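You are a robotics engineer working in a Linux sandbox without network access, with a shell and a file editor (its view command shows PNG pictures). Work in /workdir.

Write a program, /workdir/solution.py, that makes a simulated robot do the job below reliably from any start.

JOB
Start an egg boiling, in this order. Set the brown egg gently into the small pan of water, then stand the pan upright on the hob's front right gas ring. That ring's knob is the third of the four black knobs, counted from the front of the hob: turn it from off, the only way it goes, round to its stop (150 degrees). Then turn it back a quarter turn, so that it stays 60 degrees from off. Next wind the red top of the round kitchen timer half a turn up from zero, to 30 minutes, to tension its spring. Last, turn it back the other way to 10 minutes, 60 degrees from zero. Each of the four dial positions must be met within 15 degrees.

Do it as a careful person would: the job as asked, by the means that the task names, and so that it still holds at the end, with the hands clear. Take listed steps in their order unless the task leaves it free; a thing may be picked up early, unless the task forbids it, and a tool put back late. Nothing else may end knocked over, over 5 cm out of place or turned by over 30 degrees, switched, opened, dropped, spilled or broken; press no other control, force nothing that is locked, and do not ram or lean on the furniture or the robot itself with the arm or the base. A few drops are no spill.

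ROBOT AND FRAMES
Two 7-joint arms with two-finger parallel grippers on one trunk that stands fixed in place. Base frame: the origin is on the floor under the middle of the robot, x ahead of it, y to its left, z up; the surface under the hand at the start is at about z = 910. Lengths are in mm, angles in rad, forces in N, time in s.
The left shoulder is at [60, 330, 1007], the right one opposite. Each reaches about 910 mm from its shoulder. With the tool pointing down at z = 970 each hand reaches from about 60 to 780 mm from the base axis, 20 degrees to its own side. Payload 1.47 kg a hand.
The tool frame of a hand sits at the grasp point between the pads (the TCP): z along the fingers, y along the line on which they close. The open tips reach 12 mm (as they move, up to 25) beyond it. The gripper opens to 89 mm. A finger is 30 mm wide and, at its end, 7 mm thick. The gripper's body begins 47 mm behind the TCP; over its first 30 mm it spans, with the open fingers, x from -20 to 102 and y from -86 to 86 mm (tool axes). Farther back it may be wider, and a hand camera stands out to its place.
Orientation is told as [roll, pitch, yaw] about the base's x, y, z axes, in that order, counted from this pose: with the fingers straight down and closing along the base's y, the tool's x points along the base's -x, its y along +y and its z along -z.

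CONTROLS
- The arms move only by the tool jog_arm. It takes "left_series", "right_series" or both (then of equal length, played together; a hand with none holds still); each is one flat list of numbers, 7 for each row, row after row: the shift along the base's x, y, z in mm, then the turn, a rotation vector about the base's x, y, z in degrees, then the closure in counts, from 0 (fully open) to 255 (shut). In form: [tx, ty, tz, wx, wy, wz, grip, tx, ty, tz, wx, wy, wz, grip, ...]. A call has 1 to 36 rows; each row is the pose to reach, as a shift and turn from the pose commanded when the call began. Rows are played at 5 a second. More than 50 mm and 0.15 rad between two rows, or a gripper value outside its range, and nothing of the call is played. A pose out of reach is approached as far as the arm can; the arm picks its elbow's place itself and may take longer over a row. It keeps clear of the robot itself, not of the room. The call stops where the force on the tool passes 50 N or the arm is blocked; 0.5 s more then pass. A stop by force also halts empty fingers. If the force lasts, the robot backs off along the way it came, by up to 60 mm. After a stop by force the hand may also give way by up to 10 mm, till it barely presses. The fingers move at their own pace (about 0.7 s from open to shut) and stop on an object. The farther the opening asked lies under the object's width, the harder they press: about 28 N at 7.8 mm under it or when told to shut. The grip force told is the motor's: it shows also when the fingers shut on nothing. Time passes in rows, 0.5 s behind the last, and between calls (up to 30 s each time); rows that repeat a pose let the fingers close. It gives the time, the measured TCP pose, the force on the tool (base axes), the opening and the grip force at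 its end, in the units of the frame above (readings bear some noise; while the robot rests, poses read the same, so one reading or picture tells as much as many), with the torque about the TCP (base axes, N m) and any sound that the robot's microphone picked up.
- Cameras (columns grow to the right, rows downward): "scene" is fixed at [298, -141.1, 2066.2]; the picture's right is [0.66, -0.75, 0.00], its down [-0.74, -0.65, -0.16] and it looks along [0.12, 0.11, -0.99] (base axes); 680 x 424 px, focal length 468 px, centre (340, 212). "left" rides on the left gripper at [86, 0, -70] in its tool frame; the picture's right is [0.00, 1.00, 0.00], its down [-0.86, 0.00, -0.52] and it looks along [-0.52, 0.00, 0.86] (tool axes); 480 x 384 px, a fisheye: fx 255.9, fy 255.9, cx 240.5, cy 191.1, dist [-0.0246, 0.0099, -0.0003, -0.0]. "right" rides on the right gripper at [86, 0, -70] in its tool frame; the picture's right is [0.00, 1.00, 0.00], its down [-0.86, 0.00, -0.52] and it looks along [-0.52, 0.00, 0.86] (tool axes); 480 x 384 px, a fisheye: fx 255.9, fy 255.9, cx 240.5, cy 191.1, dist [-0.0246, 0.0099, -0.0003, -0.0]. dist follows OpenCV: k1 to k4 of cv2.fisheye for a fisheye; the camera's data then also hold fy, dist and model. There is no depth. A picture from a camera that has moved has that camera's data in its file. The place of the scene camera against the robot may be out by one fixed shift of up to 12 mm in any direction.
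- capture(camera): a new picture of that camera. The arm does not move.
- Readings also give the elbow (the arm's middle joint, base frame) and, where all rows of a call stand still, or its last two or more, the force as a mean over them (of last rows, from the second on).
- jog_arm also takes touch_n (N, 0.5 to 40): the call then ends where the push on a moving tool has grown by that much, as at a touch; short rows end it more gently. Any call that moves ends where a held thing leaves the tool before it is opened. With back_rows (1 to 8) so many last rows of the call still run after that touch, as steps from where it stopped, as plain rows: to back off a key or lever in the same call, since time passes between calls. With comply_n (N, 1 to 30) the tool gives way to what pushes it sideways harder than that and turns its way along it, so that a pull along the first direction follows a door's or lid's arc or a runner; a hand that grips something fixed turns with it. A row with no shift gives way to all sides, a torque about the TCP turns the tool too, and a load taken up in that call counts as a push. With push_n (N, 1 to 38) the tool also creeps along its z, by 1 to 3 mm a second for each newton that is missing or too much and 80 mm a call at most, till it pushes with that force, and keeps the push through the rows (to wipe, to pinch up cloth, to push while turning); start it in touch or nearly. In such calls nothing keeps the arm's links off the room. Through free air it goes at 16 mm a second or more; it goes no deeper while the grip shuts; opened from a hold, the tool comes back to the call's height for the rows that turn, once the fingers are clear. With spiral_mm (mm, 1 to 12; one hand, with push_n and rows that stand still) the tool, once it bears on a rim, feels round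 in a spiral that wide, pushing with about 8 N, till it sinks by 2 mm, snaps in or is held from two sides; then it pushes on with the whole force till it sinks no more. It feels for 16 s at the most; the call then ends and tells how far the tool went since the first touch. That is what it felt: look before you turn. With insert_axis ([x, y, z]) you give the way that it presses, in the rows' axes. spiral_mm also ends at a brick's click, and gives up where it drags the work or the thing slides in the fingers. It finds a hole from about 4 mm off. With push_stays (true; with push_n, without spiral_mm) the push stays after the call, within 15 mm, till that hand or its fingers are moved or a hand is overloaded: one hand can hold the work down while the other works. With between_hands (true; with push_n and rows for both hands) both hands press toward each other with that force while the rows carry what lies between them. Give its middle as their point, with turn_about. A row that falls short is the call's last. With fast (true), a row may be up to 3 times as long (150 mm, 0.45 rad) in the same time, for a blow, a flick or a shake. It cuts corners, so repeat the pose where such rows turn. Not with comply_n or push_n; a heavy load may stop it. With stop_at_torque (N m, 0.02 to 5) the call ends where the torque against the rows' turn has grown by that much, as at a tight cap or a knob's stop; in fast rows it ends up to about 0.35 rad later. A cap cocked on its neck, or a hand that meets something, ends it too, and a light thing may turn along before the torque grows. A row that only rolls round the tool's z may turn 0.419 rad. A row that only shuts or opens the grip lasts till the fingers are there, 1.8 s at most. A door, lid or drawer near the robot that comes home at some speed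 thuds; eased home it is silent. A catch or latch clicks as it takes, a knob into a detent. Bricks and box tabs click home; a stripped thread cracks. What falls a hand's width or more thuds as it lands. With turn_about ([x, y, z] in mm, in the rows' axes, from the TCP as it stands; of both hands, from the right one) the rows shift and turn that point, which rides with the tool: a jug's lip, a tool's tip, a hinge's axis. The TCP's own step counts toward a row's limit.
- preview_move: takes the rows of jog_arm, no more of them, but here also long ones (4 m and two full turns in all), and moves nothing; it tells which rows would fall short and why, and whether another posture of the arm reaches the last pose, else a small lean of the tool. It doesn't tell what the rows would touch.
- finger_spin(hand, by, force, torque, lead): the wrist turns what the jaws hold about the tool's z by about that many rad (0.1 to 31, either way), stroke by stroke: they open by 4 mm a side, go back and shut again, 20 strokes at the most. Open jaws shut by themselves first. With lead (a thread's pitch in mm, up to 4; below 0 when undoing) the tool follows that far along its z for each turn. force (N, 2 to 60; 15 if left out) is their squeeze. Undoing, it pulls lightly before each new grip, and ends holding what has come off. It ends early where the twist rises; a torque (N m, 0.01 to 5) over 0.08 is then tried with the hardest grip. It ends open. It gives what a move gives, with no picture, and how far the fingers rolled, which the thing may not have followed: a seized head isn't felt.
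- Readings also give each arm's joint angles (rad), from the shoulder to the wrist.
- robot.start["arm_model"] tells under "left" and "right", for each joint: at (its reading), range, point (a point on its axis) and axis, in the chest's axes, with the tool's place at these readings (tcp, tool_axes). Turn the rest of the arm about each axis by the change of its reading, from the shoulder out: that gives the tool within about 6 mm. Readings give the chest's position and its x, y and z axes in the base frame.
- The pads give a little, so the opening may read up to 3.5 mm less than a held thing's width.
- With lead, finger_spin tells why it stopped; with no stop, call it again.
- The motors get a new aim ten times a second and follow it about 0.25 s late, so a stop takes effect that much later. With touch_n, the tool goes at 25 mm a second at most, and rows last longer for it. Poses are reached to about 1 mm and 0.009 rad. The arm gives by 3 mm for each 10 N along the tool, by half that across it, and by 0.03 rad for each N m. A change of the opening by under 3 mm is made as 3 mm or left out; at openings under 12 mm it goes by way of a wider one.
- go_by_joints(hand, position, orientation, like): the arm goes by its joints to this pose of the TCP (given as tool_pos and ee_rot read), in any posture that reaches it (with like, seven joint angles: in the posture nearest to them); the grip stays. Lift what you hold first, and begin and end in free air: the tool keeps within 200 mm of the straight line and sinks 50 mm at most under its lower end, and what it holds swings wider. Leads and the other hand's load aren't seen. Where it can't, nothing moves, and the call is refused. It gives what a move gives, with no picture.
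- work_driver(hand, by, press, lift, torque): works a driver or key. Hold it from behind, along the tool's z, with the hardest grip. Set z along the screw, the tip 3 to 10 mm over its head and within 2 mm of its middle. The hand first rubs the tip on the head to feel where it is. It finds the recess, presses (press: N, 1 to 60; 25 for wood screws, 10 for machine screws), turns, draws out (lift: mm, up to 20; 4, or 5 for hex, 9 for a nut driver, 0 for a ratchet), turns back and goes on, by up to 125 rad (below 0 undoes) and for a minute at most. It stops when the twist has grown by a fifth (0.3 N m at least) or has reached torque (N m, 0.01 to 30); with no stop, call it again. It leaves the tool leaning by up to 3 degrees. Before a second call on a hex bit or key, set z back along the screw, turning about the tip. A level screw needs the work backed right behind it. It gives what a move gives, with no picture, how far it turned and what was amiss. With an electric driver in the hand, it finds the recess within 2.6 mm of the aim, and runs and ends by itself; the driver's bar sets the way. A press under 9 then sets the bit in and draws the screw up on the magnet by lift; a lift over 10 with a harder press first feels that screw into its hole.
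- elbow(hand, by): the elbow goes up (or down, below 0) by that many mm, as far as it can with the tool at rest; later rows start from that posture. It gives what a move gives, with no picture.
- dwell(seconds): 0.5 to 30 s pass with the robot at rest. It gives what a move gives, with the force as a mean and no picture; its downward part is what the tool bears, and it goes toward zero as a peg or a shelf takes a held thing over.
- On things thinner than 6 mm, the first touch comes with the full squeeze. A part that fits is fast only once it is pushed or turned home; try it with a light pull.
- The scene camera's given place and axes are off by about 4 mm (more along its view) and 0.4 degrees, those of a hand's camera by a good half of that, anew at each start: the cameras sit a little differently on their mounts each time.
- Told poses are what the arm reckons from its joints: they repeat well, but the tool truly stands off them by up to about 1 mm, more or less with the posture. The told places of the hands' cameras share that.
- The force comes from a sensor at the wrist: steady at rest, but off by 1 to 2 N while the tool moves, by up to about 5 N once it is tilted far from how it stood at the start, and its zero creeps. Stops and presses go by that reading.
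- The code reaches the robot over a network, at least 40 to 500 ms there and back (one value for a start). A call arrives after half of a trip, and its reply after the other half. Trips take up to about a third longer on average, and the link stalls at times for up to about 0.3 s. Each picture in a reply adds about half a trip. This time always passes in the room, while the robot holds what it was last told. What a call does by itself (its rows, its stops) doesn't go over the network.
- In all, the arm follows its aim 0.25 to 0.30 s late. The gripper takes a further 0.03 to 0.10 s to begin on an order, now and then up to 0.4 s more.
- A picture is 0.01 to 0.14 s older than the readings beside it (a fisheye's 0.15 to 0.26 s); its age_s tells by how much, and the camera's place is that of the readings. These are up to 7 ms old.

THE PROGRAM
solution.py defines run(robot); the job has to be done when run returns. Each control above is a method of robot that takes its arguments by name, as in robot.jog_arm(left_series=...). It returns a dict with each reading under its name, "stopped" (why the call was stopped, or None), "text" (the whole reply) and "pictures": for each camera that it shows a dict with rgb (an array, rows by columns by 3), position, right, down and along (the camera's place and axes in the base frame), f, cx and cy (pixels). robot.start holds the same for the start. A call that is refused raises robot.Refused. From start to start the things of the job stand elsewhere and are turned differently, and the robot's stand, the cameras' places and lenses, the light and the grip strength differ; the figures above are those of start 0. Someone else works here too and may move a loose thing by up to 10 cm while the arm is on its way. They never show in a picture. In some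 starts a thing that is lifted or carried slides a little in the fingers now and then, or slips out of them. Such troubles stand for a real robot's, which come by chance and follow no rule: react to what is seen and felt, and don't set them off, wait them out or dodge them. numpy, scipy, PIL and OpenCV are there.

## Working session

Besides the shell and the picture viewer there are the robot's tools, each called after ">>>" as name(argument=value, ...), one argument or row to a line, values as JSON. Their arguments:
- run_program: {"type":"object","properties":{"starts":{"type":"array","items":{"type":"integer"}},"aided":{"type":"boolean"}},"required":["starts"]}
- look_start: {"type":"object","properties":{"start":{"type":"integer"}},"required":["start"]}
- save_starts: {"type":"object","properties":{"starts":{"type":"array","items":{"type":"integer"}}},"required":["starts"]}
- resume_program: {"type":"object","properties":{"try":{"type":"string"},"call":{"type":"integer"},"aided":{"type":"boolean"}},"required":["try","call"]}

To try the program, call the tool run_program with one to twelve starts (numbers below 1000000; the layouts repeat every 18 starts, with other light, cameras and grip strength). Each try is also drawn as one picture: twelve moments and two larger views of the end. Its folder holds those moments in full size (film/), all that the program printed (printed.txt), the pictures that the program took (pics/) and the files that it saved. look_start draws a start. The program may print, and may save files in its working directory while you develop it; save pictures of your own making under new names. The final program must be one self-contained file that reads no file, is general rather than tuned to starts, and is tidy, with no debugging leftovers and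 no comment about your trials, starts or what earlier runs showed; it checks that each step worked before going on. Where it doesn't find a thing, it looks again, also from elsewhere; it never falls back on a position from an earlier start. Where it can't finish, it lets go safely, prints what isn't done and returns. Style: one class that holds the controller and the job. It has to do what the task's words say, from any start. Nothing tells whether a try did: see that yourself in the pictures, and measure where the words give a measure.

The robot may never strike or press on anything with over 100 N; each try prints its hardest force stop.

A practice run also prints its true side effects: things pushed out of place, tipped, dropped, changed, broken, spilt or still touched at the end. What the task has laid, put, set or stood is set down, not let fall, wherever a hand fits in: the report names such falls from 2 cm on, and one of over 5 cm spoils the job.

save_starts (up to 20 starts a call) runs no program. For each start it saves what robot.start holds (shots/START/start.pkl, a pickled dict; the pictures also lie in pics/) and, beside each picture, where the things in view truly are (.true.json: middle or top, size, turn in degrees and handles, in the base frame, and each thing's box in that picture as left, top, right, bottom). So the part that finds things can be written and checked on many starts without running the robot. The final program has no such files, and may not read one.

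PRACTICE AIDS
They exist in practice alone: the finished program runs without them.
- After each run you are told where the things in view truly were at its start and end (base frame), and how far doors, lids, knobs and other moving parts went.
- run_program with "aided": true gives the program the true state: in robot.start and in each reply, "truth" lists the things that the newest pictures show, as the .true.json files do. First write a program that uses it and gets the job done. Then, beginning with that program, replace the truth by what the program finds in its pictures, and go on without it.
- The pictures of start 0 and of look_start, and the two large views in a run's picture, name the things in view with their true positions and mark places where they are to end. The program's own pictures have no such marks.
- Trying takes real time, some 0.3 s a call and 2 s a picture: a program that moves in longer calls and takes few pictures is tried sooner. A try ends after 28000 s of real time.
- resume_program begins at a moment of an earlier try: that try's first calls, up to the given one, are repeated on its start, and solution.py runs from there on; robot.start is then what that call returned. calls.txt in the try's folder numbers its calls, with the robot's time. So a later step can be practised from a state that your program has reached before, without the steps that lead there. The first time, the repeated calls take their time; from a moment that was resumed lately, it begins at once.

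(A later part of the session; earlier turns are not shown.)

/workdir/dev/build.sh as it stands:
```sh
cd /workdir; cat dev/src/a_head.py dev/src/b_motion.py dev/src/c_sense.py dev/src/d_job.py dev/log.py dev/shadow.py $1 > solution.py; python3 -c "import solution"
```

```bash
cd /workdir; cat dev/src/d_job.py; cat dev/src/z_tail.py
```

```text
    # ------------------------------------------------------------------ looking about

    def look(self, hand):
        return self.robot.capture(camera=hand)["pictures"][hand]

    def survey_hob(self):
        for place, yaw in HOB_VIEWS:
            self.travel("left", place, yaw)
            picture = self.look("left")
            knobs = self.find_knobs(picture)
            ring = None if knobs is None else self.find_burner(picture, knobs.mean(axis=0) + RING_FROM_KNOBS)
            if ring is not None:
                self.knob, self.ring = knobs[2], ring
                self.park("left")
                return
        raise RuntimeError("the hob's knobs and ring are not to be seen")

    def survey_counter(self, *needed, first=0):
        """Looks over the counter from one place after another; gives the needed things it didn't see."""
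        self.opening["right"] = OPEN
        missing = set(needed)
        for view in COUNTER_VIEWS[first:] + COUNTER_VIEWS[:first]:
            self.travel("right", *view)
            picture = self.look("right")
            self.bystanders += [post for post in self.find_bystanders(picture)
                                if all(apart(post, known) > 30 for known in self.bystanders)]
            if (timer := self.find_timer(picture)) is not None:
                self.timer = timer
                missing.discard("timer")
            if "pan" in missing and (pan := self.find_pan(picture, RIM_Z)):
                (self.pan, self.handle), self.pan_base = pan, COUNTER
                missing.discard("pan")
            if "egg" in missing and (egg := self.find_egg(picture)):
                self.egg, self.egg_axis = egg
                missing.discard("egg")
            if not missing:
                break
        return missing

    def look_into_pan(self):
        """Brings the pan's place up to date from straight above; tells whether the egg lies in it."""
        self.opening["right"] = OPEN
        for attempt in range(5):
            expected, back = self.pan, SHOULDER["right"] - self.pan
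            yaw = bearing(back) % 360 - 360
            spot = expected + max(40, np.linalg.norm(back) - 600) * heading(yaw)
            self.travel("right", (*spot, TRAVEL_Z + 20), yaw, HANDLE_LEAN)
            picture = self.look("right")
            if pan := self.find_pan(picture, self.pan_base + PAN_HEIGHT, expected):
                self.pan, self.handle = pan
                if apart(self.pan, expected) < 35:
                    return self.egg_is_in_pan(picture)
            elif self.survey_counter("pan", first=attempt):
                break
        raise RuntimeError("the pan is not to be seen")

    # ------------------------------------------------------------------ the egg

    def egg_span(self, yaw):
        """The egg's width between fingers that close at this yaw."""
        return 2 * np.hypot(*(heading(yaw - self.egg_axis) * (EGG_SHORT, EGG_LONG)))

    def egg_grasp(self):
        """Yaw, opening and room of the best grasp: across the egg, as far as its neighbours allow."""
        posts, now = self.posts("egg"), self.pose("right")[1]
        options = []
        for yaw in YAWS["right"]:
            for spare in (20, 13):
                opening = self.egg_span(yaw) + spare
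                room = self.room((*self.egg, EGG_GRIP_Z), yaw, opening, posts)
                merit = min(room, 14) - abs(wrap(yaw - self.egg_axis, 180)) / 8 + spare / 4 - abs(yaw - now) / 100
                options.append((merit, yaw, opening, room))
        return max(options)[1:]

    def pick_egg(self):
        """Takes the egg; tells whether the fingers hold it."""
        for _ in range(6):
            yaw, opening, _ = self.egg_grasp()
            if self.room((*self.egg, EGG_GRIP_Z), yaw, opening, self.handle_posts()) < 4:
                self.swing_pan()
                continue
            self.opening["right"] = opening
            self.travel("right", (*self.egg, TRAVEL_Z - 25), yaw)
            expected, picture = self.egg, self.look("right")
            if not (egg := self.find_egg(picture, expected)):
                return False
            self.egg, self.egg_axis = egg
            if (timer := self.find_timer(picture, self.timer)) is not None:
                self.timer = timer
            if apart(self.egg, expected) < 12 and abs(self.egg_grasp()[0] - yaw) <= 15:
                break
        else:
            return False
        yaw, opening, _ = self.egg_grasp()
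        self.opening["right"] = opening
        self.must_go("right", (*self.egg, TRAVEL_Z - 35), yaw)
        self.feel_down("right", EGG_GRIP_Z, touch=4, step=5)
        egg = self.find_egg(self.look("right"), self.egg)
        if self.pose("right")[0][2] < EGG_GRIP_Z + 5 and (not egg or apart(egg[0], self.egg) < 14):
            self.fingers("right", self.egg_span(yaw) - 6)
            if self.state["right_gripper_force"] < 12:
                self.fingers("right", self.width("right") - 5)
            self.held = "egg"
            if self.still_held():
                return True
        self.fingers("right", opening)
        self.rise("right", TRAVEL_Z, pace=0.5)
        return False

    def still_held(self):
        """Whether the right hand's fingers still press on the egg or on the pan's handle."""
        narrowest = 2 * EGG_SHORT - 9 if self.held == "egg" else 14
        if not self.width("right") > max(narrowest, self.opening["right"] + 1.2):
            self.held = None
        return self.held is not None

    def carry(self, place, yaw=None, pace=0.6):
        """Moves what the right hand holds; tells whether it is still there."""
        arrived = self.go("right", place, yaw, pace=pace)
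        if self.still_held() and not arrived:
            arrived = self.go("right", place, yaw, pace=pace / 2)
        if self.still_held() and not arrived:
            raise RuntimeError(f"the {self.held} can't be carried to {np.round(place)}")
        return self.held is not None

    def set_egg_in_pan(self):
        """Carries the held egg over the pan, lowers it to the bottom and lets go."""
        start, yaw0, _ = self.pose("right")
        self.egg, z = None, TRAVEL_Z - 22
        if not self.carry((*start[:2], z), pace=0.5):
            return
        asides = [100, -90]
        for _ in range(7):
            expected, posts = self.pan, self.posts("pan")
            yaw = max(YAWS["right"], key=lambda y: min(self.room((*expected, EGG_GRIP_Z), y, 55, posts), 25)
                      - abs(y - yaw0) / 30)
            if not self.carry((*expected, z), yaw):
                return
            pan = self.find_pan(self.look("right"), RIM_Z, expected)
            while not pan and asides:
                if not self.carry((*(expected + asides.pop(0) * heading(yaw)), z)):
                    return
                pan = self.find_pan(self.look("right"), RIM_Z, expected)
            if not pan:
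                break
            self.pan, self.handle = pan
            if apart(self.pan, self.pose("right")[0]) > 12:
                continue
            if not self.carry((*self.pan, z - 10)):
                return
            self.feel_down("right", EGG_GRIP_Z + 22, touch=4, step=5)
            self.set_down("right", EGG_GRIP_Z, touch=2)
            if not self.still_held() or self.pose("right")[0][2] < EGG_GRIP_Z + 32:
                self.let_go("right")
                return
            if not self.carry((*self.pan, z)):
                return
        if self.carry((*start[:2], z), yaw0):
            self.let_go("right")

    def egg_into_pan(self):
        for attempt in range(7):
            missing = self.survey_counter("egg", "pan", "timer", first=attempt // 2)
            if "pan" in missing:
                raise RuntimeError("the pan is not to be seen")
            if self.look_into_pan():
                break
            if "egg" in missing:
                raise RuntimeError("the egg is not to be seen")
            if self.pick_egg():
                self.set_egg_in_pan()
                if self.look_into_pan():
                    break
        else:
            raise RuntimeError("the egg can't be set into the pan")
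        self.egg = None

    # ------------------------------------------------------------------ the pan

    def handle_yaw(self, handle):
        return (handle + 300) % 360 - 300

    def over_handle(self, radius, flip, pitch):
        """Hovers over the handle where a fresh picture shows it; tells whether the pan stood still."""
        spot = self.pan + radius * heading(self.handle)
        yaw = self.handle_yaw(self.handle + flip)
        self.opening["right"] = OPEN if flip else 52
        self.travel("right", (*(spot - 70 * bool(flip) * heading(self.handle)), self.pan_base + 140), yaw, pitch)
        if not (pan := self.find_pan(self.look("right"), self.pan_base + PAN_HEIGHT, self.pan)):
            return False
        self.pan, self.handle = pan
        seen = self.pan + radius * heading(self.handle)
        if apart(seen, spot) > 15:
            return False
        self.opening["right"] = 52
        self.must_go("right", (*seen, self.pan_base + 130), yaw + wrap(self.handle + flip - yaw), pitch)
        return True

    def handle_is_handy(self, handle):
        """Whether the leaning grasp that carries the pan fits with the handle pointing this way."""
        yaw = self.handle_yaw(handle)
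        spot = self.pan + HANDLE_GRIP_R * heading(handle)
        wrist = spot + 125 * heading(handle)
        return -215 < yaw < -55 and apart(wrist, SHOULDER["right"]) < 640 and \
            self.room((*spot, self.pan_base + 52), yaw, 52, self.posts("pan", "handle"), HANDLE_LEAN) > 8

    def swing_pan(self):
        """Turns the pan where it stands so that its handle is easy to take and out of the egg's way."""
        def merit(goal):
            room = min(self.room((*(self.pan + 115 * heading(a)), COUNTER + 66), a + flip, 30, posts)
                       for a in np.linspace(self.handle, self.handle + wrap(goal - self.handle), 12))
            egg_gap = 150 if self.egg is None else min(apart(p, self.egg) for p in self.handle_posts(goal))
            return min(room, 12) + 20 * self.handle_is_handy(goal) + min(egg_gap, 120) / 10 - abs(goal + 90) / 30

        posts = self.posts("pan", "handle")
        flip = 180 if -30 < self.handle < 85 else 0
        goal = max(range(-200, -59, 10), key=merit)
        if self.over_handle(115, flip, 0.0):
            self.feel_down("right", COUNTER + 66, touch=4, step=5)
            place, yaw, _ = self.pose("right")
            if place[2] < COUNTER + 72:
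                self.fingers("right", 0)
                if self.width("right") > 15:
                    turn = wrap(goal - self.handle)
                    self.twist("right", -turn, 3.5, turn_about=[*map(float, self.pan - place[:2]), 0.0])
                    self.handle = wrap(self.handle + self.pose("right")[1] - yaw)
                self.fingers("right", 52)
            self.rise("right", TRAVEL_Z)
        self.look_into_pan()

    def pick_pan(self):
        """Takes the handle with the hand leaning back, so that the handle's end bears against the palm."""
        if not self.over_handle(HANDLE_GRIP_R, 0, HANDLE_LEAN):
            return False
        self.feel_down("right", self.pan_base + 70, touch=4, step=5)
        pan = self.find_pan(self.look("right"), self.pan_base + PAN_HEIGHT, self.pan)
        if pan and apart(pan[0], self.pan) < 12:
            self.set_down("right", self.pan_base + 48, touch=2.5)
            if self.pose("right")[0][2] < self.pan_base + 61:
                self.fingers("right", 0)
                self.held = "pan"
                if self.still_held():
                    return True
        self.fingers("right", 52)
        self.rise("right", self.pan_base + 140, pace=0.5)
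        return False

    def pan_in_hand(self, above_base):
        """Where the held pan's middle is, and by how much it has sagged since it was taken."""
        place, yaw, _ = self.pose("right")
        expected = [*(place[:2] - HANDLE_GRIP_R * heading(yaw)), place[2] - above_base + PAN_HEIGHT, yaw]
        pose = self.find_held_pan(self.look("right"), expected)
        return (np.array(expected[:2]), np.inf) if pose is None else (pose[:2], expected[2] - pose[2])

    def carry_pan(self, patient):
        """Lifts the held pan, carries it over the ring and sets it down there."""
        start, yaw, pitch = self.pose("right")
        above_base, unloaded = start[2] - self.pan_base, self.load("right")
        if not self.carry(start + (0, 0, 16), pace=0.15):
            return
        if patient and (self.load("right") - unloaded < 4 or self.pan_in_hand(above_base)[1] > 14):
            return
        via = np.array([min(self.pan[0], self.ring[0] + 60), self.pan[1]])
        low_things = [p for p in self.posts("pan", "handle") if p[3] < TRAVEL_Z]
        z = above_base + 28 + max(SUPPORT_Z, self.highest_on_way(self.pan, via, 150, low_things),
                                  self.highest_on_way(via, self.ring, 150, low_things))
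        if not self.carry((*start[:2], z), pace=0.4):
            return
        for goal in (-145, -135, -125, -115):
            place = np.array([*(self.ring + HANDLE_GRIP_R * heading(goal)), z])
            if self.reaches("right", place, goal, pitch):
                break
        if apart(via, self.pan) > 10 and not self.carry((*(via + HANDLE_GRIP_R * heading(yaw)), z)):
            return
        if not self.carry(place, goal):
            return
        middle, sag = self.pan_in_hand(above_base)
        place += (*(self.ring - middle), 0)
        place[2] = min(z, SUPPORT_Z + above_base + 14 + 1.6 * max(sag, 0))
        self.carry(place, pace=0.3)

    def pan_onto_ring(self):
        for attempt in range(8):
            if self.pan_base == COUNTER and not self.handle_is_handy(self.handle):
                self.swing_pan()
                continue
            if self.pick_pan():
                self.carry_pan(patient=attempt < 4)
                place, self.handle, _ = self.pose("right")
                self.pan = place[:2] - HANDLE_GRIP_R * heading(self.handle)
                self.pan_base = self.surface_under(self.pan)
                self.let_go("right")
                if self.pan_base == SUPPORT_Z:
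                    picture = self.look("right")
                    if pan := self.find_pan(picture, SUPPORT_Z + PAN_HEIGHT, self.pan):
                        self.pan, self.handle = pan
                        if apart(self.pan, self.ring) < 15 and self.egg_is_in_pan(picture):
                            break
            if not self.look_into_pan():
                self.egg_into_pan()
            elif self.pan_base == SUPPORT_Z and apart(self.pan, self.ring) < 15:
                break
        else:
            raise RuntimeError("the pan can't be stood on the ring")
        self.travel("right", (380, self.ring[1] - 400, TRAVEL_Z + 30), *self.pose("right")[1:])

    def surface_under(self, place):
        return SUPPORT_Z if place[1] > self.ring[1] - 115 else COUNTER

    def let_go(self, hand):
        """Sets down what the hand holds where it is, opens the fingers and lifts them clear."""
        place, yaw, _ = self.pose(hand)
        if hand == "right" and self.held == "egg":
            if place[2] > EGG_GRIP_Z + 32:
                self.feel_down(hand, EGG_GRIP_Z + 15, touch=4, step=5)
                self.set_down(hand, EGG_GRIP_Z - 2, touch=2)
            self.fingers(hand, self.width(hand) + 12)
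        else:
            if hand == "right" and self.held == "pan":
                self.set_down(hand, self.surface_under(place[:2] - HANDLE_GRIP_R * heading(yaw)) + 46, touch=4)
            if self.opening[hand] < 50:
                self.fingers(hand, max(52, self.width(hand) + 18))
        if hand == "right":
            self.held = None
        self.rise(hand, max(TRAVEL_Z, min(self.pose(hand)[0][2] + 85, TRAVEL_Z + 25)), pace=0.5)

    # ------------------------------------------------------------------ the gas knob

    def grip_knob(self):
        """Centres the left hand over the knob, by two opposite looks, and takes hold of it."""
        self.opening["left"] = 52
        for attempt in range(3):
            seen = []
            for yaw in (25, 205):
                self.travel("left", (*self.knob, KNOB_Z + 90 + 20 * attempt), yaw)
                seen.append(self.find_knob(self.look("left"), self.knob))
            if any(place is None for place in seen) or apart(*seen) > 14:
                continue
            self.knob = np.mean(seen, axis=0)
            self.must_go("left", (*self.knob, KNOB_Z + 40))
            self.feel_down("left", KNOB_Z + 4, touch=4, step=5)
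            if self.pose("left")[0][2] < KNOB_Z + 9:
                self.fingers("left", 2 * KNOB_R - 7)
                if abs(self.width("left") - 2 * KNOB_R) < 5:
                    return
            self.let_go("left")
        raise RuntimeError("the gas knob can't be gripped")

    def read_knob(self):
        """The knob's angle from off: between the fingers, or failing that from above."""
        angle = self.knob_angle(self.look("left"), self.knob)
        if angle is None:
            self.let_go("left")
            angle = self.knob_angle(self.look("left"), self.knob)
            self.grip_knob()
        if angle is None:
            raise RuntimeError("the gas knob's line is not to be seen")
        return angle

    def turn_knob(self, angle, step, torque):
        """Turns the gripped knob, with a new grip first if the wrist would run out of travel."""
        yaw = self.pose("left")[1] - angle
        if not 10 < yaw < 280:
            opening = self.opening["left"]
            self.fingers("left", 52)
            self.twist("left", np.clip(yaw, 60, 230) * -1 + yaw, 12)
            self.fingers("left", opening)
        self.twist("left", angle, step, stop_at_torque=torque)

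    def set_gas(self):
        self.grip_knob()
        angle = self.read_knob()
        for attempt in range(4):
            if angle < KNOB_STOP - 20:
                self.turn_knob(KNOB_STOP - 14 - angle, 7, 0.6)
            self.turn_knob(26, 1.5, 0.15 + 0.1 * attempt)
            if (angle := self.read_knob()) > KNOB_STOP - 7:
                break
            self.fingers("left", 0)
        else:
            raise RuntimeError("the gas knob doesn't go round to its stop")
        for _ in range(5):
            self.turn_knob(KNOB_SET - angle, 6, 0.6)
            if abs((angle := self.read_knob()) - KNOB_SET) < 4:
                break
        self.let_go("left")
        last = self.knob_angle(self.look("left"), self.knob)
        self.park("left")
        if abs((angle if last is None else last) - KNOB_SET) > 12:
            raise RuntimeError("the gas knob doesn't stay at its setting")

    # ------------------------------------------------------------------ the timer

    def free_yaws(self, hand):
        """The widest range of yaws through which the hand can turn while it grips the timer."""
        posts, yaws = self.posts("timer"), np.array(YAWS[hand])
        rooms = np.array([self.room((*self.timer, TIMER_GRIP_Z - 5), yaw, 80, posts) for yaw in yaws])
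        labels, _ = ndimage.label(rooms >= min(15, np.percentile(rooms, 75)))
        return yaws[labels == np.argmax(np.bincount(labels)[1:]) + 1][[0, -1]]

    def sight_timer(self, hand, yaw):
        """Hovers over the timer, following it if it has been moved, and gives where it is seen."""
        for attempt in range(5):
            self.opening[hand] = 80
            self.travel(hand, (*self.timer, TIMER_TOP + 42), yaw)
            seen = self.find_timer(self.look(hand), self.timer)
            if seen is not None and apart(seen, self.timer) < 10:
                return seen
            if seen is not None:
                self.timer = seen
            else:
                self.search_timer(hand, attempt)
            yaw = np.clip(yaw, *self.free_yaws(hand))
        raise RuntimeError("the timer is not to be seen")

    def search_timer(self, hand, attempt):
        if hand == "left":
            self.park("left")
        if self.survey_counter("timer", first=attempt % len(COUNTER_VIEWS)):
            raise RuntimeError("the timer is not to be seen")
        if hand == "left":
            self.park("right")

    def centre_over_timer(self, hand, yaw):
        """Puts the tool on the timer's axis; the camera's own error is learnt from looks at two yaws."""
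        def turned(angle):
            return attitude(angle).as_matrix()[:2, :2]

        for _ in range(3):
            if self.sight_error is not None:
                self.timer = self.sight_timer(hand, yaw) - turned(self.pose(hand)[1]) @ self.sight_error
                return
            other = max(np.clip((yaw - 170, yaw + 170), *self.free_yaws(hand)), key=lambda y: abs(y - yaw))
            (first, yaw1), (self.timer, yaw2) = ((self.sight_timer(hand, y), self.pose(hand)[1]) for y in (other, yaw))
            error = np.linalg.lstsq(turned(yaw1) - turned(yaw2), first - self.timer, rcond=None)[0]
            if abs(yaw1 - yaw2) > 45 and np.linalg.norm(error) < 7:
                self.sight_error = error
                self.timer = self.timer - turned(yaw2) @ error
                return

    def turn_timer(self, hand, angle):
        """One stroke on the timer's top, pressed down so that its foot stays; gives the angle turned."""
        low, high = self.free_yaws(hand)
        angle = np.clip(angle, low - high, high - low)
        yaw = np.clip(self.pose(hand)[1], low + max(angle, 0), high + min(angle, 0))
        self.centre_over_timer(hand, yaw)
        low, high = self.free_yaws(hand)
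        yaw = self.pose(hand)[1]
        angle = np.clip(angle, min(yaw - high, 0), max(yaw - low, 0))
        self.must_go(hand, (*self.timer, TIMER_TOP + 32))
        self.feel_down(hand, TIMER_GRIP_Z, touch=4, step=5)
        if self.pose(hand)[0][2] < TIMER_GRIP_Z + 3:
            self.fingers(hand, 0)
            if abs(self.width(hand) - 2 * TIMER_R) < 4:
                push = float(np.clip(0.85 * self.state[hand + "_gripper_force"], 12, 26))
                self.hold(hand, 4, push_n=push)
                for _ in range(2):
                    sideways = np.array(self.state[hand + "_wrist_force"][:2])
                    if np.linalg.norm(sideways) > 2:
                        self.play(hand, [[*(0.3 * sideways), 0, 0, 0, 0]] * 2, push_n=push)
                self.twist(hand, angle, 12, push_n=push)
                self.hold(hand, 3, push_n=2)
            self.fingers(hand, 80)
        turned = yaw - self.pose(hand)[1]
        self.rise(hand, TIMER_TOP + 42)
        return turned

    def view_scale(self, hand, direction):
        """A picture from low beside the timer, from as near to this direction as there is room for."""
        posts, now, options = self.posts("timer"), self.pose(hand)[1], []
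        for aside, skew, pitch in product((0, -15, 15, -30, 30, -42, 42), (0, -15, 15, -32, 32), (-15, 0)):
            yaw = (direction + aside + skew + 180 - YAWS[hand][0]) % 360 + YAWS[hand][0]
            camera = attitude(yaw, pitch).apply(CAMERA_FROM_TOOL)
            place = np.array([*(self.timer + 105 * heading(direction + aside) - camera[:2]), TIMER_TOP + 32])
            wrist = place + attitude(yaw, pitch).apply((0, 0, 247))
            if yaw <= YAWS[hand][-1] and 200 < apart(wrist, SHOULDER[hand]) < 655:
                merit = 4 * min(self.room(place, yaw, OPEN, posts, pitch), 18) - abs(aside) - abs(skew) / 3 - pitch / 2
                options.append((merit - abs(yaw - now) / 50, tuple(place), yaw, pitch))
        if not options or self.room(*max(options)[1:3], OPEN, posts, max(options)[3]) < 8:
            return None
        self.opening[hand] = OPEN
        self.travel(hand, *max(options)[1:])
        return self.look(hand)

    def read_scale(self, hand, direction):
        """The direction of the red mark on the timer's foot, and the scale's angle there modulo 60 degrees."""
        for offset in (0, -80, 80, -160, 160, -40, 40, -120, 120):
            aim = direction + offset
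            for _ in range(3):
                if (picture := self.view_scale(hand, aim)) is None:
                    break
                timer = self.find_timer(picture, self.timer)
                if timer is None or apart(timer, self.timer) > 12:
                    self.timer = self.sight_timer(hand, np.clip(self.pose(hand)[1], *self.free_yaws(hand)))
                    continue
                index, numeral = self.find_index(picture, timer), self.find_numerals(picture, timer)
                if index is None:
                    break
                if numeral is not None or abs(wrap(index - aim)) < 20:
                    return index, None if numeral is None else wrap(index - numeral, 60)
                aim = index
        return None, None

    def set_timer(self):
        self.search_timer("right", 0)
        hand = min(SHOULDER, key=lambda h: max(apart(self.timer, SHOULDER[h]) - 660, h == "left"))
        if hand == "left":
            self.park("right")
        index, _ = self.read_scale(hand, 155 if hand == "right" else 205)
        angle, since = 0.0, self.state["clock"]
        for goal in (TIMER_WOUND, TIMER_SET + 2):
            for _ in range(8):
                was = self.timer
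                angle += self.turn_timer(hand, goal - angle) - TIMER_RUN_DOWN * (self.state["clock"] - since) * (angle > 0)
                since = self.state["clock"]
                if abs(goal - angle) > 25 and abs(angle - TIMER_WOUND / 2) > 90:
                    continue
                mark, fraction = (None, None) if index is None else self.read_scale(hand, index)
                if mark is not None:
                    angle += wrap(mark - index) * (apart(was, self.timer) < 20)
                    index = mark
                if fraction is not None:
                    angle += wrap(fraction - angle, 60)
                if abs(goal - angle) < 7:
                    break
            else:
                raise RuntimeError(f"the timer stays at {angle / 6:.0f} minutes")
        self.park(hand)

    # ------------------------------------------------------------------ the job

    def give_up(self):
        for hand in ("right", "left"):
            try:
                self.let_go(hand)
                self.park(hand)
            except (RuntimeError, self.robot.Refused) as trouble:
                print(f"The {hand} hand stays where it is: {trouble}.")

    def run(self):
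        steps = [("find the hob", self.survey_hob), ("egg into the pan", self.egg_into_pan),
                 ("pan onto the ring", self.pan_onto_ring), ("gas knob", self.set_gas),
                 ("timer", self.set_timer)]
        for number, (_, step) in enumerate(steps):
            try:
                step()
            except (RuntimeError, self.robot.Refused) as trouble:
                print(f"Stopped: {trouble}. Not done:", ", ".join(name for name, _ in steps[number:]))
                self.give_up()
                return
        print("Done: the egg is in the pan on the ring, the gas is on and the timer runs.")


def run(robot):
    EggBoiler(robot).run()
```

```bash
cd /workdir; cat dev/log.py dev/shadow.py dev/lg.sh dev/ev.py dev/data.py dev/ev1.py
```

```text
import json, sys
class Logged(EggBoiler):
    """dev only: logs calls and truth"""
    def __init__(self, robot):
        super().__init__(robot); self.T = {}; self.n = 0; self.recs = []; self.lines = open('log.txt', 'w'); self.note(robot.start)
    def note(self, r):
        for t in r.get('truth', []) or []:
            self.T[t['name'] + ('_top' if 'top' in t else '')] = t
        self.fresh = {t['name'] + ('_top' if 'top' in t else '') for t in r.get('truth', []) or []}
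    def who(self):
        f = sys._getframe(2); out = []
        while f:
            if f.f_code.co_name not in ('run', 'play', 'must_go', 'look', '<module>') and 'self' in f.f_locals and f.f_locals['self'] is self: out.append(f.f_code.co_name)
            f = f.f_back
        return '<'.join(out[:3])
    def say(self, *a):
        print(*a, file=self.lines); self.lines.flush()
    def play(self, hand, rows, **o):
        ok = super().play(hand, rows, **o); r = self.state; p, y, pt = self.pose(hand)
        extra = [l for l in r['text'].split('\n') if l.startswith('heard') or 'short' in l]
        self.say('%6.1f %s %-40s n%d p %s y %.1f pt %.1f F %s M %s w %.1f/%.0f gf %.0f %s %s %s' % (r['clock'], hand[0], self.who(), len(rows), np.round(p, 1).tolist(), y, pt, r[hand + '_wrist_force'], r[hand + '_torque'], self.width(hand), self.opening[hand], r[hand + '_gripper_force'], o or '', (r['stopped'] or '')[:110], [e[:110] for e in extra] or ''))
        return ok
    def look(self, hand):
        r = self.robot.capture(camera=hand); self.note(r); self.n += 1
        p = r['pictures'][hand]; T = self.T
        g = lambda n, k: T[n].get(k) if n in T and n in self.fresh else None
        self.recs.append(dict(n=self.n, hand=hand, who=self.who(), pose=np.hstack(self.pose(hand)).tolist(), width=self.width(hand), position=np.array(p['position']).tolist(), truth={k: T[k] for k in self.fresh}))
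        json.dump(self.recs, open('recs.json', 'w'))
        self.say('   LOOK', self.n, self.who(), *(['egg', g('egg', 'centre'), 'pan', g('milk pan_top', 'top'), g('milk pan', 'yaw'), g('milk pan', 'tilt'), 'knob', g('front right hob knob', 'now'), 'tim', g('dial', 'centre'), g('kitchen timer', 'yaw'), g('dial', 'now')] if self.fresh else []))
        return p

def _wrapf(name):
    def f(self, *a, **k):
        self.dbg = None; self.dbg2 = []
        out = getattr(EggBoiler, name)(self, *a, **k)
        def r(v):
            if v is None or isinstance(v, (bool, np.bool_)): return v
            if isinstance(v, (tuple, list)): return [r(x) for x in v]
            return np.round(np.asarray(v, float), 2 if np.ndim(v) == 0 and abs(v) < 3 else 1).tolist()
        self.say('      SEE', name, r(out), 'dbg', r(self.dbg)); return out
    return f
for _n in ('find_egg','find_timer','find_pan','find_held_pan','find_knobs','find_burner','find_knob','knob_angle','find_index','find_numerals','find_bystanders','read_scale','turn_timer','egg_grasp'):
    setattr(Logged, _n, _wrapf(_n))

def run(robot):
    Logged(robot).run()
# usage: lg.sh rundir [grep pattern] [width]
D=$(ls -d /workdir/runs/$1* | tail -1)
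sed -e 's/ pt -\?0\.[0-9]//' -e 's/\[\([-0-9.]*\), \([-0-9.]*\), \([-0-9.]*\)\]/(\1 \2 \3)/g' -e 's/\.0\([ )]\)/\1/g' -e 's/ (right hand)//' -e 's/ (left hand)//' -e 's/the force on the tool changed.*/TOUCH/' $D/log.txt | tr -s ' ' | grep -E "${2:-.}" | cut -c1-${3:-220}
import sys,time,types; sys.path.insert(0,'/workdir/dev')
from data import *
src=''.join(open(f'/workdir/dev/src/{n}.py').read() for n in ('a_head','b_motion','c_sense','d_job'))
exec(compile(src,'src','exec'))
b=EggBoiler(types.SimpleNamespace(start={})); b.dbg=0
def xy(T,n,k='centre'): return np.array(T[n][k][:2],float) if n in T else None
def err(a,t): return 'NONE' if a is None else ('?' if t is None else '%.1f'%apart(a,t))
def tag(r): return r['run'].replace('_start','s')+':%d'%r['n']
import json,glob,os,pickle,numpy as np,sys
sys.path.insert(0,'/workdir/dev')
from geo import *
def recs(pattern='*'):
    out=[]
    for d in sorted(glob.glob(f'/workdir/runs/{pattern}')):
        if not os.path.exists(d+'/recs.json'): continue
        R=json.load(open(d+'/recs.json'))
        files=[f[:-5] for f in sorted(glob.glob(d+'/pics/*.json')) if not os.path.basename(f).startswith('000') and 'true' not in f]
        files.sort(key=lambda f:int(os.path.basename(f).split('_')[0]))
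        pos=[np.array(json.load(open(f+'.json'))['position']) for f in files]
        j=0
        for r in R:
            while j<len(files) and np.linalg.norm(pos[j]-r['position'])>0.5: j+=1
            if j>=len(files): break
            r['file']=files[j]; r['run']=os.path.basename(d); j+=1; out.append(r)
    return out
def starts():
    from summ import truth
    out=[]
    for s in sorted(int(x) for x in os.listdir('/workdir/shots')):
        if not os.path.exists(f'/workdir/shots/{s}/start.pkl'): continue
        os.chdir('/workdir'); T=truth(s); d=load(s)
        for h in ('right','left'):
            out.append(dict(n=0,hand=h,who='survey_counter' if h=='right' else 'survey_hob',truth=T,file=f'/workdir/shots/{s}/pics/000_{h}',run=f'shot{s}',width=88.9,pose=list(d[h+'_tool_pos'])+[0,0]))
    return out
def sheet(imgs,out,cols,scale=1.0,labels=None):
    import cv2
    ims=[]
    for i,im in enumerate(imgs):
        im=np.ascontiguousarray(im)
        if im.ndim==2: im=np.dstack([im]*3)
        im=cv2.resize(im.astype(np.uint8),None,fx=scale,fy=scale,interpolation=cv2.INTER_AREA if scale<1 else cv2.INTER_CUBIC)
        if labels: cv2.putText(im,str(labels[i]),(3,12),0,0.42,(0,255,255),1)
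        ims.append(im)
    h=max(i.shape[0] for i in ims)+2; w=max(i.shape[1] for i in ims)+2
    S=np.zeros((h*((len(ims)+cols-1)//cols),w*cols,3),np.uint8)
    for i,im in enumerate(ims): S[i//cols*h:i//cols*h+im.shape[0],i%cols*w:i%cols*w+im.shape[1]]=im
    Image.fromarray(S).save(out)
import sys; sys.path.insert(0,'/workdir/dev')
from ev import *
pat=sys.argv[1]; kinds=sys.argv[2]
for r in (starts() if 'S' in kinds else [])+recs(pat):
    T=r['truth']; w=r['who']; p=loadpic(r['file']); t0=time.time(); b.dbg2=[]
    ring=xy(T,'front right gas ring_top','top')
    if 's' in kinds and w.startswith('survey_counter') and 'set_timer' not in w:
        b.bystanders=by=b.find_bystanders(p); e=b.find_egg(p); d=b.dbg; tm=b.find_timer(p); pn=b.find_pan(p,RIM_Z); sc=b.dbg
        print(tag(r),'egg',err(e and e[0],xy(T,'egg')),e and '%.0f'%wrap(e[1]-T['egg']['yaw']-90,180),'%s %.2f %.2f'%d if e else '','tim',err(tm,xy(T,'dial')),'pan',err(pn and pn[0],xy(T,'milk pan_top','top')),pn and '%.0f'%wrap(pn[1]-T['milk pan']['yaw']),'%.2f'%sc,'by',[(np.round(q[:2]-ring).astype(int).tolist() if ring is not None else q[:2]) for q in by])
    if 'h' in kinds and w.startswith('survey_hob'):
        k=b.find_knobs(p); s1=b.dbg; g=None if k is None else b.find_burner(p,k.mean(0)+RING_FROM_KNOBS)
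        print('  hob',None if k is None else np.round(k[2]-xy(T,'front right hob knob')),'%.2f'%s1,None if g is None else np.round(g-ring),'%.2f'%b.dbg,end='')
    if 'e' in kinds and w.startswith('pick_egg'):
        e=b.find_egg(p,xy(T,'egg')); print(tag(r),'z %.0f'%r['pose'][2],'egg',None if e is None else np.round(e[0]-xy(T,'egg'),1),e and '%.0f'%wrap(e[1]-T['egg']['yaw']-90,180),e and b.dbg)
    if 'p' in kinds and w.startswith(('look_down','over_handle','set_egg','pick_pan','carry_pan')) and 'milk pan_top' in T:
        b.bystanders=[]; c=xy(T,'milk pan_top','top'); b.pan=c; b.pan_base=T['milk pan_top']['top'][2]-5
        pn=b.find_pan(p,b.pan_base+71,c); sc=b.dbg
        print(tag(r),w[:12],'z %.0f'%r['pose'][2],None if pn is None else np.round(pn[0]-c,1),pn and '%.0f'%wrap(pn[1]-T['milk pan']['yaw']),'%.2f'%sc,'egg in',b.egg_is_in_pan(p),'egg' in T and apart(xy(T,'egg'),c)<50)
    if 'k' in kinds and w.startswith('set_gas'):
        c=xy(T,'front right hob knob'); k=b.find_knob(p,c+(3,-3)); a=b.knob_angle(p,c+(1,1))
        print(tag(r),'z %.0f yaw %.0f'%tuple(r['pose'][2:4]),None if k is None else np.round(k-c,1),'%.2f'%b.dbg,a and round(a,1),T['front right hob knob']['now'])
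    if 't' in kinds and ('timer' in w) and 'dial' in T:
        c=xy(T,'dial'); k=b.find_timer(p,c); print(tag(r),'z %.0f yaw %.0f'%tuple(r['pose'][2:4]),None if k is None else np.round(k-c,1),end=' | ')
```

```bash
cd /workdir; cat > dev/clean.sh <<'E'
cd /workdir; cat dev/src/a_head.py dev/src/b_motion.py dev/src/c_sense.py dev/src/d_job.py dev/src/z_tail.py | grep -v 'self\.dbg' > solution.py; python3 -c "import solution"; wc -l solution.py
E
sh dev/build.sh; ls runs
```

```text
002_start0
003_start0
004_start0
005_start0
006_start0
007_start0
008_start8
009_start8
010_start8
011_start8
012_start1
013_start3
013_start6
014_start3
015_start14
```

>>> run_program(
  starts=[18,19,21,24],
  aided=true,
)

```text
start 18: the program ran to its end; ended at 180 s after 101 calls; force stops 0; side effects: none; picture: runs/016_start18/film.png
truly, at the start (base frame, mm): egg middle [301.0, -77.0, 929.0], turned -93.0 degrees; milk pan top [527.0, -193.0, 915.0], turned -58.0 degrees; milk pan middle [564.0, -258.0, 959.0], turned -58.0 degrees; front right gas ring top [480.0, 330.0, 953.0], turned -90.0 degrees; front right hob knob middle [550.0, 162.0, 929.0], turned to 0.0 degrees (shut 0.0, open 150.0); dial middle [436.0, 51.0, 958.0], turned to 0.0 degrees (shut 0.0, open 355.0); cork middle [370.0, -270.0, 928.0], turned -90.0 degrees; kitchen timer middle [436.0, 51.0, 927.0], turned -70.0 degrees; front left hob knob middle [410.0, 162.0, 929.0], turned to 0.0 degrees (shut 0.0, open 150.0); back left hob knob middle [480.0, 162.0, 929.0], turned to 0.0 degrees (shut 0.0, open 150.0); kitchen roll middle [750.0, 17.0, 1042.0], turned -90.0 degrees
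truly, at the end (base frame, mm): egg middle [487.0, 341.0, 977.0], turned 173.0 degrees; milk pan top [486.0, 328.0, 958.0], turned -145.0 degrees; milk pan middle [422.0, 289.0, 1002.0], turned -145.0 degrees; front right gas ring top [480.0, 330.0, 953.0], turned -90.0 degrees; front right hob knob middle [550.0, 162.0, 929.0], turned to 60.3 degrees (shut 0.0, open 150.0); dial middle [434.0, 50.0, 958.0], turned to 59.0 degrees (shut 0.0, open 355.0); cork middle [370.0, -270.0, 928.0], turned -90.0 degrees; left pan support middle [600.0, 575.0, 935.0], turned -90.0 degrees; right pan support middle [600.0, 330.0, 935.0], turned -90.0 degrees; front left hob knob middle [410.0, 162.0, 929.0], turned to 0.0 degrees (shut 0.0, open 150.0)
truly, parts that move: front right hob knob turns from 0 (shut) to 150 (open) degrees: 0 at the start, 0 to 149.3 on the way, 60.3 at the end; dial turns from 0 (shut) to 355 (open) degrees: 0 at the start, 0 to 179.5 on the way, 59 at the end; front left hob knob turns from 0 (shut) to 150 (open) degrees: 0 at the start, 0 to 0 on the way, 0 at the end; back left hob knob turns from 0 (shut) to 150 (open) degrees: 0 at the start, 0 to 0 on the way, 0 at the end; back right hob knob turns from 0 (shut) to 150 (open) degrees: 0 at the start, 0 to 0 on the way, 0 at the end; oven temperature dial turns from 0 (shut) to 250 (open) degrees: 0 at the start, 0 to 0 on the way, 0 at the end; oven function dial turns from 0 (shut) to 160 (open) degrees: 45 at the start, 45 to 45 on the way, 45 at the end; dishwasher door turns from 0 (shut) to 88 (open) degrees: -0 at the start, -0 to -0 on the way, -0 at the end
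Done: the egg is in the pan on the ring, the gas is on and the timer runs.

start 19: the program ran to its end; ended at 207 s after 118 calls; force stops 0; side effects: none; picture: runs/016_start19/film.png
truly, at the start (base frame, mm): egg middle [375.0, -216.0, 929.0], turned 3.0 degrees; milk pan top [548.0, -279.0, 915.0], turned 6.0 degrees; milk pan middle [623.0, -275.0, 959.0], turned 6.0 degrees; front right gas ring top [530.0, 280.0, 953.0], turned -90.0 degrees; front right hob knob middle [600.0, 112.0, 929.0], turned to 0.0 degrees (shut 0.0, open 150.0); dial middle [603.0, -104.0, 958.0], turned to 0.0 degrees (shut 0.0, open 355.0); cork middle [420.0, -320.0, 928.0], turned -90.0 degrees; front left hob knob middle [460.0, 112.0, 929.0], turned to 0.0 degrees (shut 0.0, open 150.0); kitchen timer middle [603.0, -104.0, 927.0], turned -51.0 degrees; back left hob knob middle [530.0, 112.0, 929.0], turned to 0.0 degrees (shut 0.0, open 150.0)
truly, at the end (base frame, mm): egg middle [531.0, 287.0, 977.0], turned -93.0 degrees; milk pan top [531.0, 272.0, 958.0], turned -145.0 degrees; milk pan middle [468.0, 232.0, 1002.0], turned -145.0 degrees; front right gas ring top [530.0, 280.0, 953.0], turned -90.0 degrees; front right hob knob middle [600.0, 112.0, 929.0], turned to 60.8 degrees (shut 0.0, open 150.0); dial middle [603.0, -104.0, 958.0], turned to 56.6 degrees (shut 0.0, open 355.0); cork middle [420.0, -320.0, 928.0], turned -90.0 degrees; left pan support middle [650.0, 525.0, 935.0], turned -90.0 degrees; kitchen timer middle [603.0, -104.0, 927.0], turned -52.0 degrees
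truly, parts that move: front right hob knob turns from 0 (shut) to 150 (open) degrees: 0 at the start, 0 to 149.4 on the way, 60.8 at the end; dial turns from 0 (shut) to 355 (open) degrees: 0 at the start, 0 to 180.7 on the way, 56.6 at the end; front left hob knob turns from 0 (shut) to 150 (open) degrees: 0 at the start, 0 to 0 on the way, 0 at the end; back left hob knob turns from 0 (shut) to 150 (open) degrees: 0 at the start, 0 to 0 on the way, 0 at the end; oven temperature dial turns from 0 (shut) to 250 (open) degrees: 0 at the start, 0 to 0 on the way, 0 at the end; back right hob knob turns from 0 (shut) to 150 (open) degrees: 0 at the start, 0 to 0 on the way, 0 at the end; oven function dial turns from 0 (shut) to 160 (open) degrees: 45 at the start, 45 to 45 on the way, 45 at the end; dishwasher door turns from 0 (shut) to 88 (open) degrees: -0 at the start, -0 to -0 on the way, -0 at the end
Done: the egg is in the pan on the ring, the gas is on and the timer runs.

start 21: the program ran to its end; ended at 192 s after 109 calls; force stops 0; side effects: none; picture: runs/016_start21/film.png
truly, at the start (base frame, mm): egg middle [399.0, -125.0, 930.0], turned -30.0 degrees; milk pan top [563.0, -244.0, 915.0], turned -83.0 degrees; milk pan middle [569.0, -319.0, 959.0], turned -83.0 degrees; front right gas ring top [480.0, 280.0, 953.0], turned -90.0 degrees; front right hob knob middle [550.0, 112.0, 929.0], turned to 0.0 degrees (shut 0.0, open 150.0); dial middle [366.0, -75.0, 958.0], turned to 0.0 degrees (shut 0.0, open 355.0); kitchen timer middle [366.0, -75.0, 927.0], turned 79.0 degrees; cork middle [370.0, -320.0, 928.0], turned -90.0 degrees; front left hob knob middle [410.0, 112.0, 929.0], turned to 0.0 degrees (shut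 0.0, open 150.0); back left hob knob middle [480.0, 112.0, 929.0], turned to 0.0 degrees (shut 0.0, open 150.0)
truly, at the end (base frame, mm): egg middle [482.0, 287.0, 978.0], turned -46.0 degrees; milk pan top [481.0, 285.0, 958.0], turned -146.0 degrees; milk pan middle [417.0, 245.0, 1002.0], turned -146.0 degrees; front right gas ring top [480.0, 280.0, 953.0], turned -90.0 degrees; front right hob knob middle [550.0, 112.0, 929.0], turned to 59.8 degrees (shut 0.0, open 150.0); dial middle [363.0, -81.0, 958.0], turned to 59.6 degrees (shut 0.0, open 355.0); cork middle [370.0, -320.0, 928.0], turned -90.0 degrees; kitchen timer middle [363.0, -81.0, 927.0], turned 79.0 degrees; oven function dial middle [290.0, 455.0, 819.0], turned to 45.0 degrees (shut 0.0, open 160.0); left pan support middle [600.0, 525.0, 935.0], turned -90.0 degrees; air fryer timer dial middle [478.0, 885.0, 1140.0], turned to 0.0 degrees (shut 0.0, open 270.0); right pan support middle [600.0, 280.0, 935.0], turned -90.0 degrees
truly, parts that move: front right hob knob turns from 0 (shut) to 150 (open) degrees: 0 at the start, 0 to 149.3 on the way, 59.8 at the end; dial turns from 0 (shut) to 355 (open) degrees: 0 at the start, 0 to 179.1 on the way, 59.6 at the end; front left hob knob turns from 0 (shut) to 150 (open) degrees: 0 at the start, 0 to 0 on the way, 0 at the end; back left hob knob turns from 0 (shut) to 150 (open) degrees: 0 at the start, 0 to 0 on the way, 0 at the end; oven temperature dial turns from 0 (shut) to 250 (open) degrees: 0 at the start, 0 to 0 on the way, 0 at the end; back right hob knob turns from 0 (shut) to 150 (open) degrees: 0 at the start, 0 to 0 on the way, 0 at the end; oven function dial turns from 0 (shut) to 160 (open) degrees: 45 at the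 start, 45 to 45 on the way, 45 at the end; dishwasher door turns from 0 (shut) to 88 (open) degrees: -0 at the start, -0 to -0 on the way, -0 at the end
Done: the egg is in the pan on the ring, the gas is on and the timer runs.

start 24: the program ran to its end; ended at 48 s after 26 calls; force stops 0; side effects: none; picture: runs/016_start24/film.png
truly, at the start (base frame, mm): egg middle [423.0, -278.0, 929.0], turned 53.0 degrees; milk pan top [676.0, -263.0, 915.0], turned -176.0 degrees; milk pan middle [601.0, -264.0, 959.0], turned -176.0 degrees; front right gas ring top [530.0, 230.0, 953.0], turned -90.0 degrees; front right hob knob middle [600.0, 62.0, 929.0], turned to 0.0 degrees (shut 0.0, open 150.0); dial middle [367.0, -96.0, 958.0], turned to 0.0 degrees (shut 0.0, open 355.0); kitchen timer middle [367.0, -96.0, 927.0], turned -90.0 degrees; cork middle [420.0, -370.0, 928.0], turned -90.0 degrees; front left hob knob middle [460.0, 62.0, 929.0], turned to 0.0 degrees (shut 0.0, open 150.0); back left hob knob middle [530.0, 62.0, 929.0], turned to 0.0 degrees (shut 0.0, open 150.0); right pan support middle [650.0, 230.0, 935.0], turned -90.0 degrees; oven temperature dial middle [340.0, 215.0, 819.0], turned to 0.0 degrees (shut 0.0, open 250.0); back right hob knob middle [670.0, 62.0, 929.0], turned to 0.0 degrees (shut 0.0, open 150.0)
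truly, at the end (base frame, mm): egg middle [678.0, -267.0, 934.0], turned 34.0 degrees; milk pan top [676.0, -263.0, 915.0], turned -176.0 degrees; milk pan middle [601.0, -264.0, 959.0], turned -176.0 degrees; front right gas ring top [530.0, 230.0, 953.0], turned -90.0 degrees; front right hob knob middle [600.0, 62.0, 929.0], turned to 0.0 degrees (shut 0.0, open 150.0); dial middle [367.0, -96.0, 958.0], turned to 0.0 degrees (shut 0.0, open 355.0); kitchen roll middle [800.0, -83.0, 1042.0], turned -90.0 degrees; kitchen roll holder middle [800.0, -83.0, 1058.0], turned -90.0 degrees; serving board middle [891.0, -440.0, 1062.0], turned -90.0 degrees; cork middle [420.0, -370.0, 928.0], turned -90.0 degrees; back right hob knob middle [670.0, 62.0, 929.0], turned to 0.0 degrees (shut 0.0, open 150.0); oven function dial middle [340.0, 405.0, 819.0], turned to 45.0 degrees (shut 0.0, open 160.0); kitchen timer middle [367.0, -96.0, 927.0], turned -90.0 degrees; back left hob knob middle [530.0, 62.0, 929.0], turned to 0.0 degrees (shut 0.0, open 150.0); front left hob knob middle [460.0, 62.0, 929.0], turned to 0.0 degrees (shut 0.0, open 150.0); left pan support middle [650.0, 475.0, 935.0], turned -90.0 degrees
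truly, parts that move: front right hob knob turns from 0 (shut) to 150 (open) degrees: 0 at the start, 0 to 0 on the way, 0 at the end; dial turns from 0 (shut) to 355 (open) degrees: 0 at the start, 0 to 0 on the way, 0 at the end; front left hob knob turns from 0 (shut) to 150 (open) degrees: 0 at the start, 0 to 0 on the way, 0 at the end; back left hob knob turns from 0 (shut) to 150 (open) degrees: 0 at the start, 0 to 0 on the way, 0 at the end; oven temperature dial turns from 0 (shut) to 250 (open) degrees: 0 at the start, 0 to 0 on the way, 0 at the end; back right hob knob turns from 0 (shut) to 150 (open) degrees: 0 at the start, 0 to 0 on the way, 0 at the end; oven function dial turns from 0 (shut) to 160 (open) degrees: 45 at the start, 45 to 45 on the way, 45 at the end; dishwasher door turns from 0 (shut) to 88 (open) degrees: -0 at the start, -0 to -0 on the way, -0 at the end
Stopped: the right hand can't get to [ 637. -267. 1090.]. Not done: egg into the pan, pan onto the ring, gas knob, timer
The right hand stays where it is: the right hand can't get to [ 673. -261. 1080.].
```

```bash
cd /workdir; sh dev/lg.sh 016_start24 . 260
```

```text
 1.5 l go<travel<survey_hob n4 p (339.9 190.6 1199.4) y -0.1 F (-0.1 0 0) M (-0.01 -0.03 0) w 88.8/89 gf 0 {'fast': False} 
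 LOOK 1 survey_hob egg (423 -278 929) pan (676 -263 915) -176 0 knob 0 tim (367 -96 958) -90 0.0
 SEE find_knobs [[458.0, 64.0], [528.0, 64.0], [598.0, 64.0], [668.0, 64.0]] dbg 0.58
 SEE find_burner [530.0, 229.5] dbg 0.41
 5 l go<travel<park n13 p (300 519.8 1170.3) y 60.2 F (0 0 0.2) M (0 0 -0.01) w 88.8/89 gf 0 {'fast': False} 
 6.5 r go<travel<survey_counter n4 p (340 -150 1219.8) y -0.1 F (-0.3 -0.1 0.1) M (0.02 -0.04 0) w 88.8/89 gf 0 {'fast': False} 
 LOOK 2 survey_counter<egg_into_pan egg (423 -278 929) pan (676 -263 915) -176 0 knob 0 tim (367 -96 958) -90 0.0
 SEE find_bystanders [[418.8, -369.6, 14.0, 950.0], [792.0, -86.0, 50.0, 1210.0]] dbg None
 SEE find_timer [368.1, -96.0] dbg None
 SEE find_pan [[676.1, -264.7], -177.0] dbg 0.73
 SEE find_egg [[420.2, -275.4], 118.4] dbg [[22.7, 27.4], 0.04, 0.2]
 10 r go<travel<look_into_pan n10 p (488.7 -209.2 1155.2) y -87.1 pt 14.9 F (0.1 0.7 -0.5) M (-0.08 0.04 0) w 88.8/89 gf 0 {'fast': True} 
 12.7 r go<travel<look_into_pan n10 p (635.7 -269.2 1089.6) y -173.7 pt 30 F (0.2 1 0.4) M (-0.11 0.07 -0.06) w 88.8/89 gf 0 {'fast': True} 
 LOOK 3 look_into_pan<egg_into_pan egg (423 -278 929) pan (676 -263 915) -176 0 knob 0 tim (367 -96 958) -90 0.0
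 SEE find_pan [[677.2, -261.6], -176.0] dbg 0.91
 SEE find_egg None dbg None
 SEE egg_grasp (-25 68.4 12.2) dbg None
 17.5 r go<travel<pick_egg n17 p (420.3 -274.8 1045.4) y -25 F (0 0.3 0) M (-0.03 0.01 0) w 68.6/68 gf 0 {'fast': True} 
 LOOK 4 pick_egg<egg_into_pan egg (423 -278 929) pan (676 -263 915) -176 0 knob 0 tim (367 -96 958) -90 0.0
 SEE find_egg [[420.4, -276.0], 119.3] dbg [[22.0, 26.7], 0.03, 0.21]
 SEE find_timer [368.1, -97.0] dbg None
 SEE egg_grasp (-25 68.2 11.8) dbg None
 SEE egg_grasp (-25 68.2 11.8) dbg None
 18.8 r go<pick_egg<egg_into_pan n2 p (420.7 -276 1035.1) y -25.1 F (0 0 0.1) M (0.01 0 0) w 68.6/68 gf 0 {'fast': False} 
 23.3 r feel_down<pick_egg<egg_into_pan n19 p (420.6 -276.2 941) y -25.1 F (-0.2 0.1 0.4) M (-0.01 -0.04 0.01) w 68.6/68 gf 0 {'touch_n': 4} 
 LOOK 5 pick_egg<egg_into_pan egg (423 -278 929) pan (676 -263 915) -176 0 knob 0 tim (367 -96 958) -90 0.0
 SEE find_egg [[419.6, -274.3], 127.7] dbg [[22.0, 24.0], 0.02, 0.19]
 25 r hold<fingers<pick_egg n3 p (420.4 -276.2 940.8) y -25.1 F (-0.5 -0.3 0.4) M (-0.01 -0.04 0.01) w 44.9/42 gf 18 
 27.4 r go<carry<set_egg_in_pan n9 p (420.4 -276.3 1047.8) y -25.1 F (-0.5 0 -0.4) M (0.01 -0.05 0) w 44.9/42 gf 19 {'fast': False} 
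 31.3 r go<carry<set_egg_in_pan n16 p (677.6 -260.9 1048.8) y -44.8 F (-0.3 0.3 -0.2) M (-0.03 -0.04 0) w 44.9/42 gf 19 {'fast': False} 
 LOOK 6 set_egg_in_pan<egg_into_pan egg (679 -265 1037) pan (676 -263 915) -176 0 knob 0 tim (367 -96 958) -90 0.0
 SEE find_pan [[676.5, -263.0], -176.0] dbg 0.65
 32.9 r go<carry<set_egg_in_pan n2 p (675.7 -263.7 1037.4) y -44.8 F (-0.5 0.1 -0.1) M (0 -0.06 0.01) w 44.9/42 gf 19 {'fast': False} 
 36.5 r feel_down<set_egg_in_pan<egg_into_pan n15 p (676.1 -264 962.8) y -44.8 F (-0.2 -0.1 -0.2) M (0.02 -0.03 0.02) w 44.9/42 gf 19 {'touch_n': 4} 
 39 r feel_down<set_down<set_egg_in_pan n9 p (676 -263.6 945.9) y -44.8 F (-0.3 -0.1 0.9) M (0 -0.02 0.01) w 44.9/42 gf 19 {'touch_n': 2} stopped in row 9: TOUCH
 40.1 r feel_down<set_down<set_egg_in_pan n2 p (676 -263.5 945.9) y -44.8 F (-0.1 0 0.5) M (0.01 0 0.01) w 44.9/42 gf 19 {'touch_n': 2} stopped in row 2: TOUCH
 41.6 r hold<fingers<let_go n3 p (676.1 -263.5 946) y -44.8 F (-0.2 0.2 0.5) M (-0.02 -0.02 0.01) w 57.1/57 gf 0 
 44.2 r go<rise<let_go n10 p (676.4 -263.9 1069.1) y -44.9 F (-0.5 0 0.3) M (0.01 -0.07 0.01) w 57.1/57 gf 0 {'fast': False} 
 45.5 r go<travel<look_into_pan n15 p (674.3 -262.5 1068.9) y -50 pt 1.5 F (-0.3 0.1 0.1) M (-0.01 -0.04 0.01) w 88.8/89 gf 0 {'fast': True} stopped in row 4: the arm was blocked; the commanded pose is now the measured one 
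 46.7 r go<rise<let_go n3 p (672.9 -261 1067.9) y -49.9 pt 2 F (-0.1 -0.2 0.2) M (0.03 -0.01 0) w 88.8/89 gf 0 {'fast': False} stopped in row 3: the arm was blocked (hand on something outside); the commanded pose is now the 
 47.7 r go<travel<park n2 p (672.4 -260.9 1067.9) y -50 pt 2.2 F (-0.4 -0.1 0.2) M (0.02 -0.06 0.01) w 88.8/89 gf 0 {'fast': False} stopped in row 2: the arm was blocked; the commanded pose is now the measured one 
```

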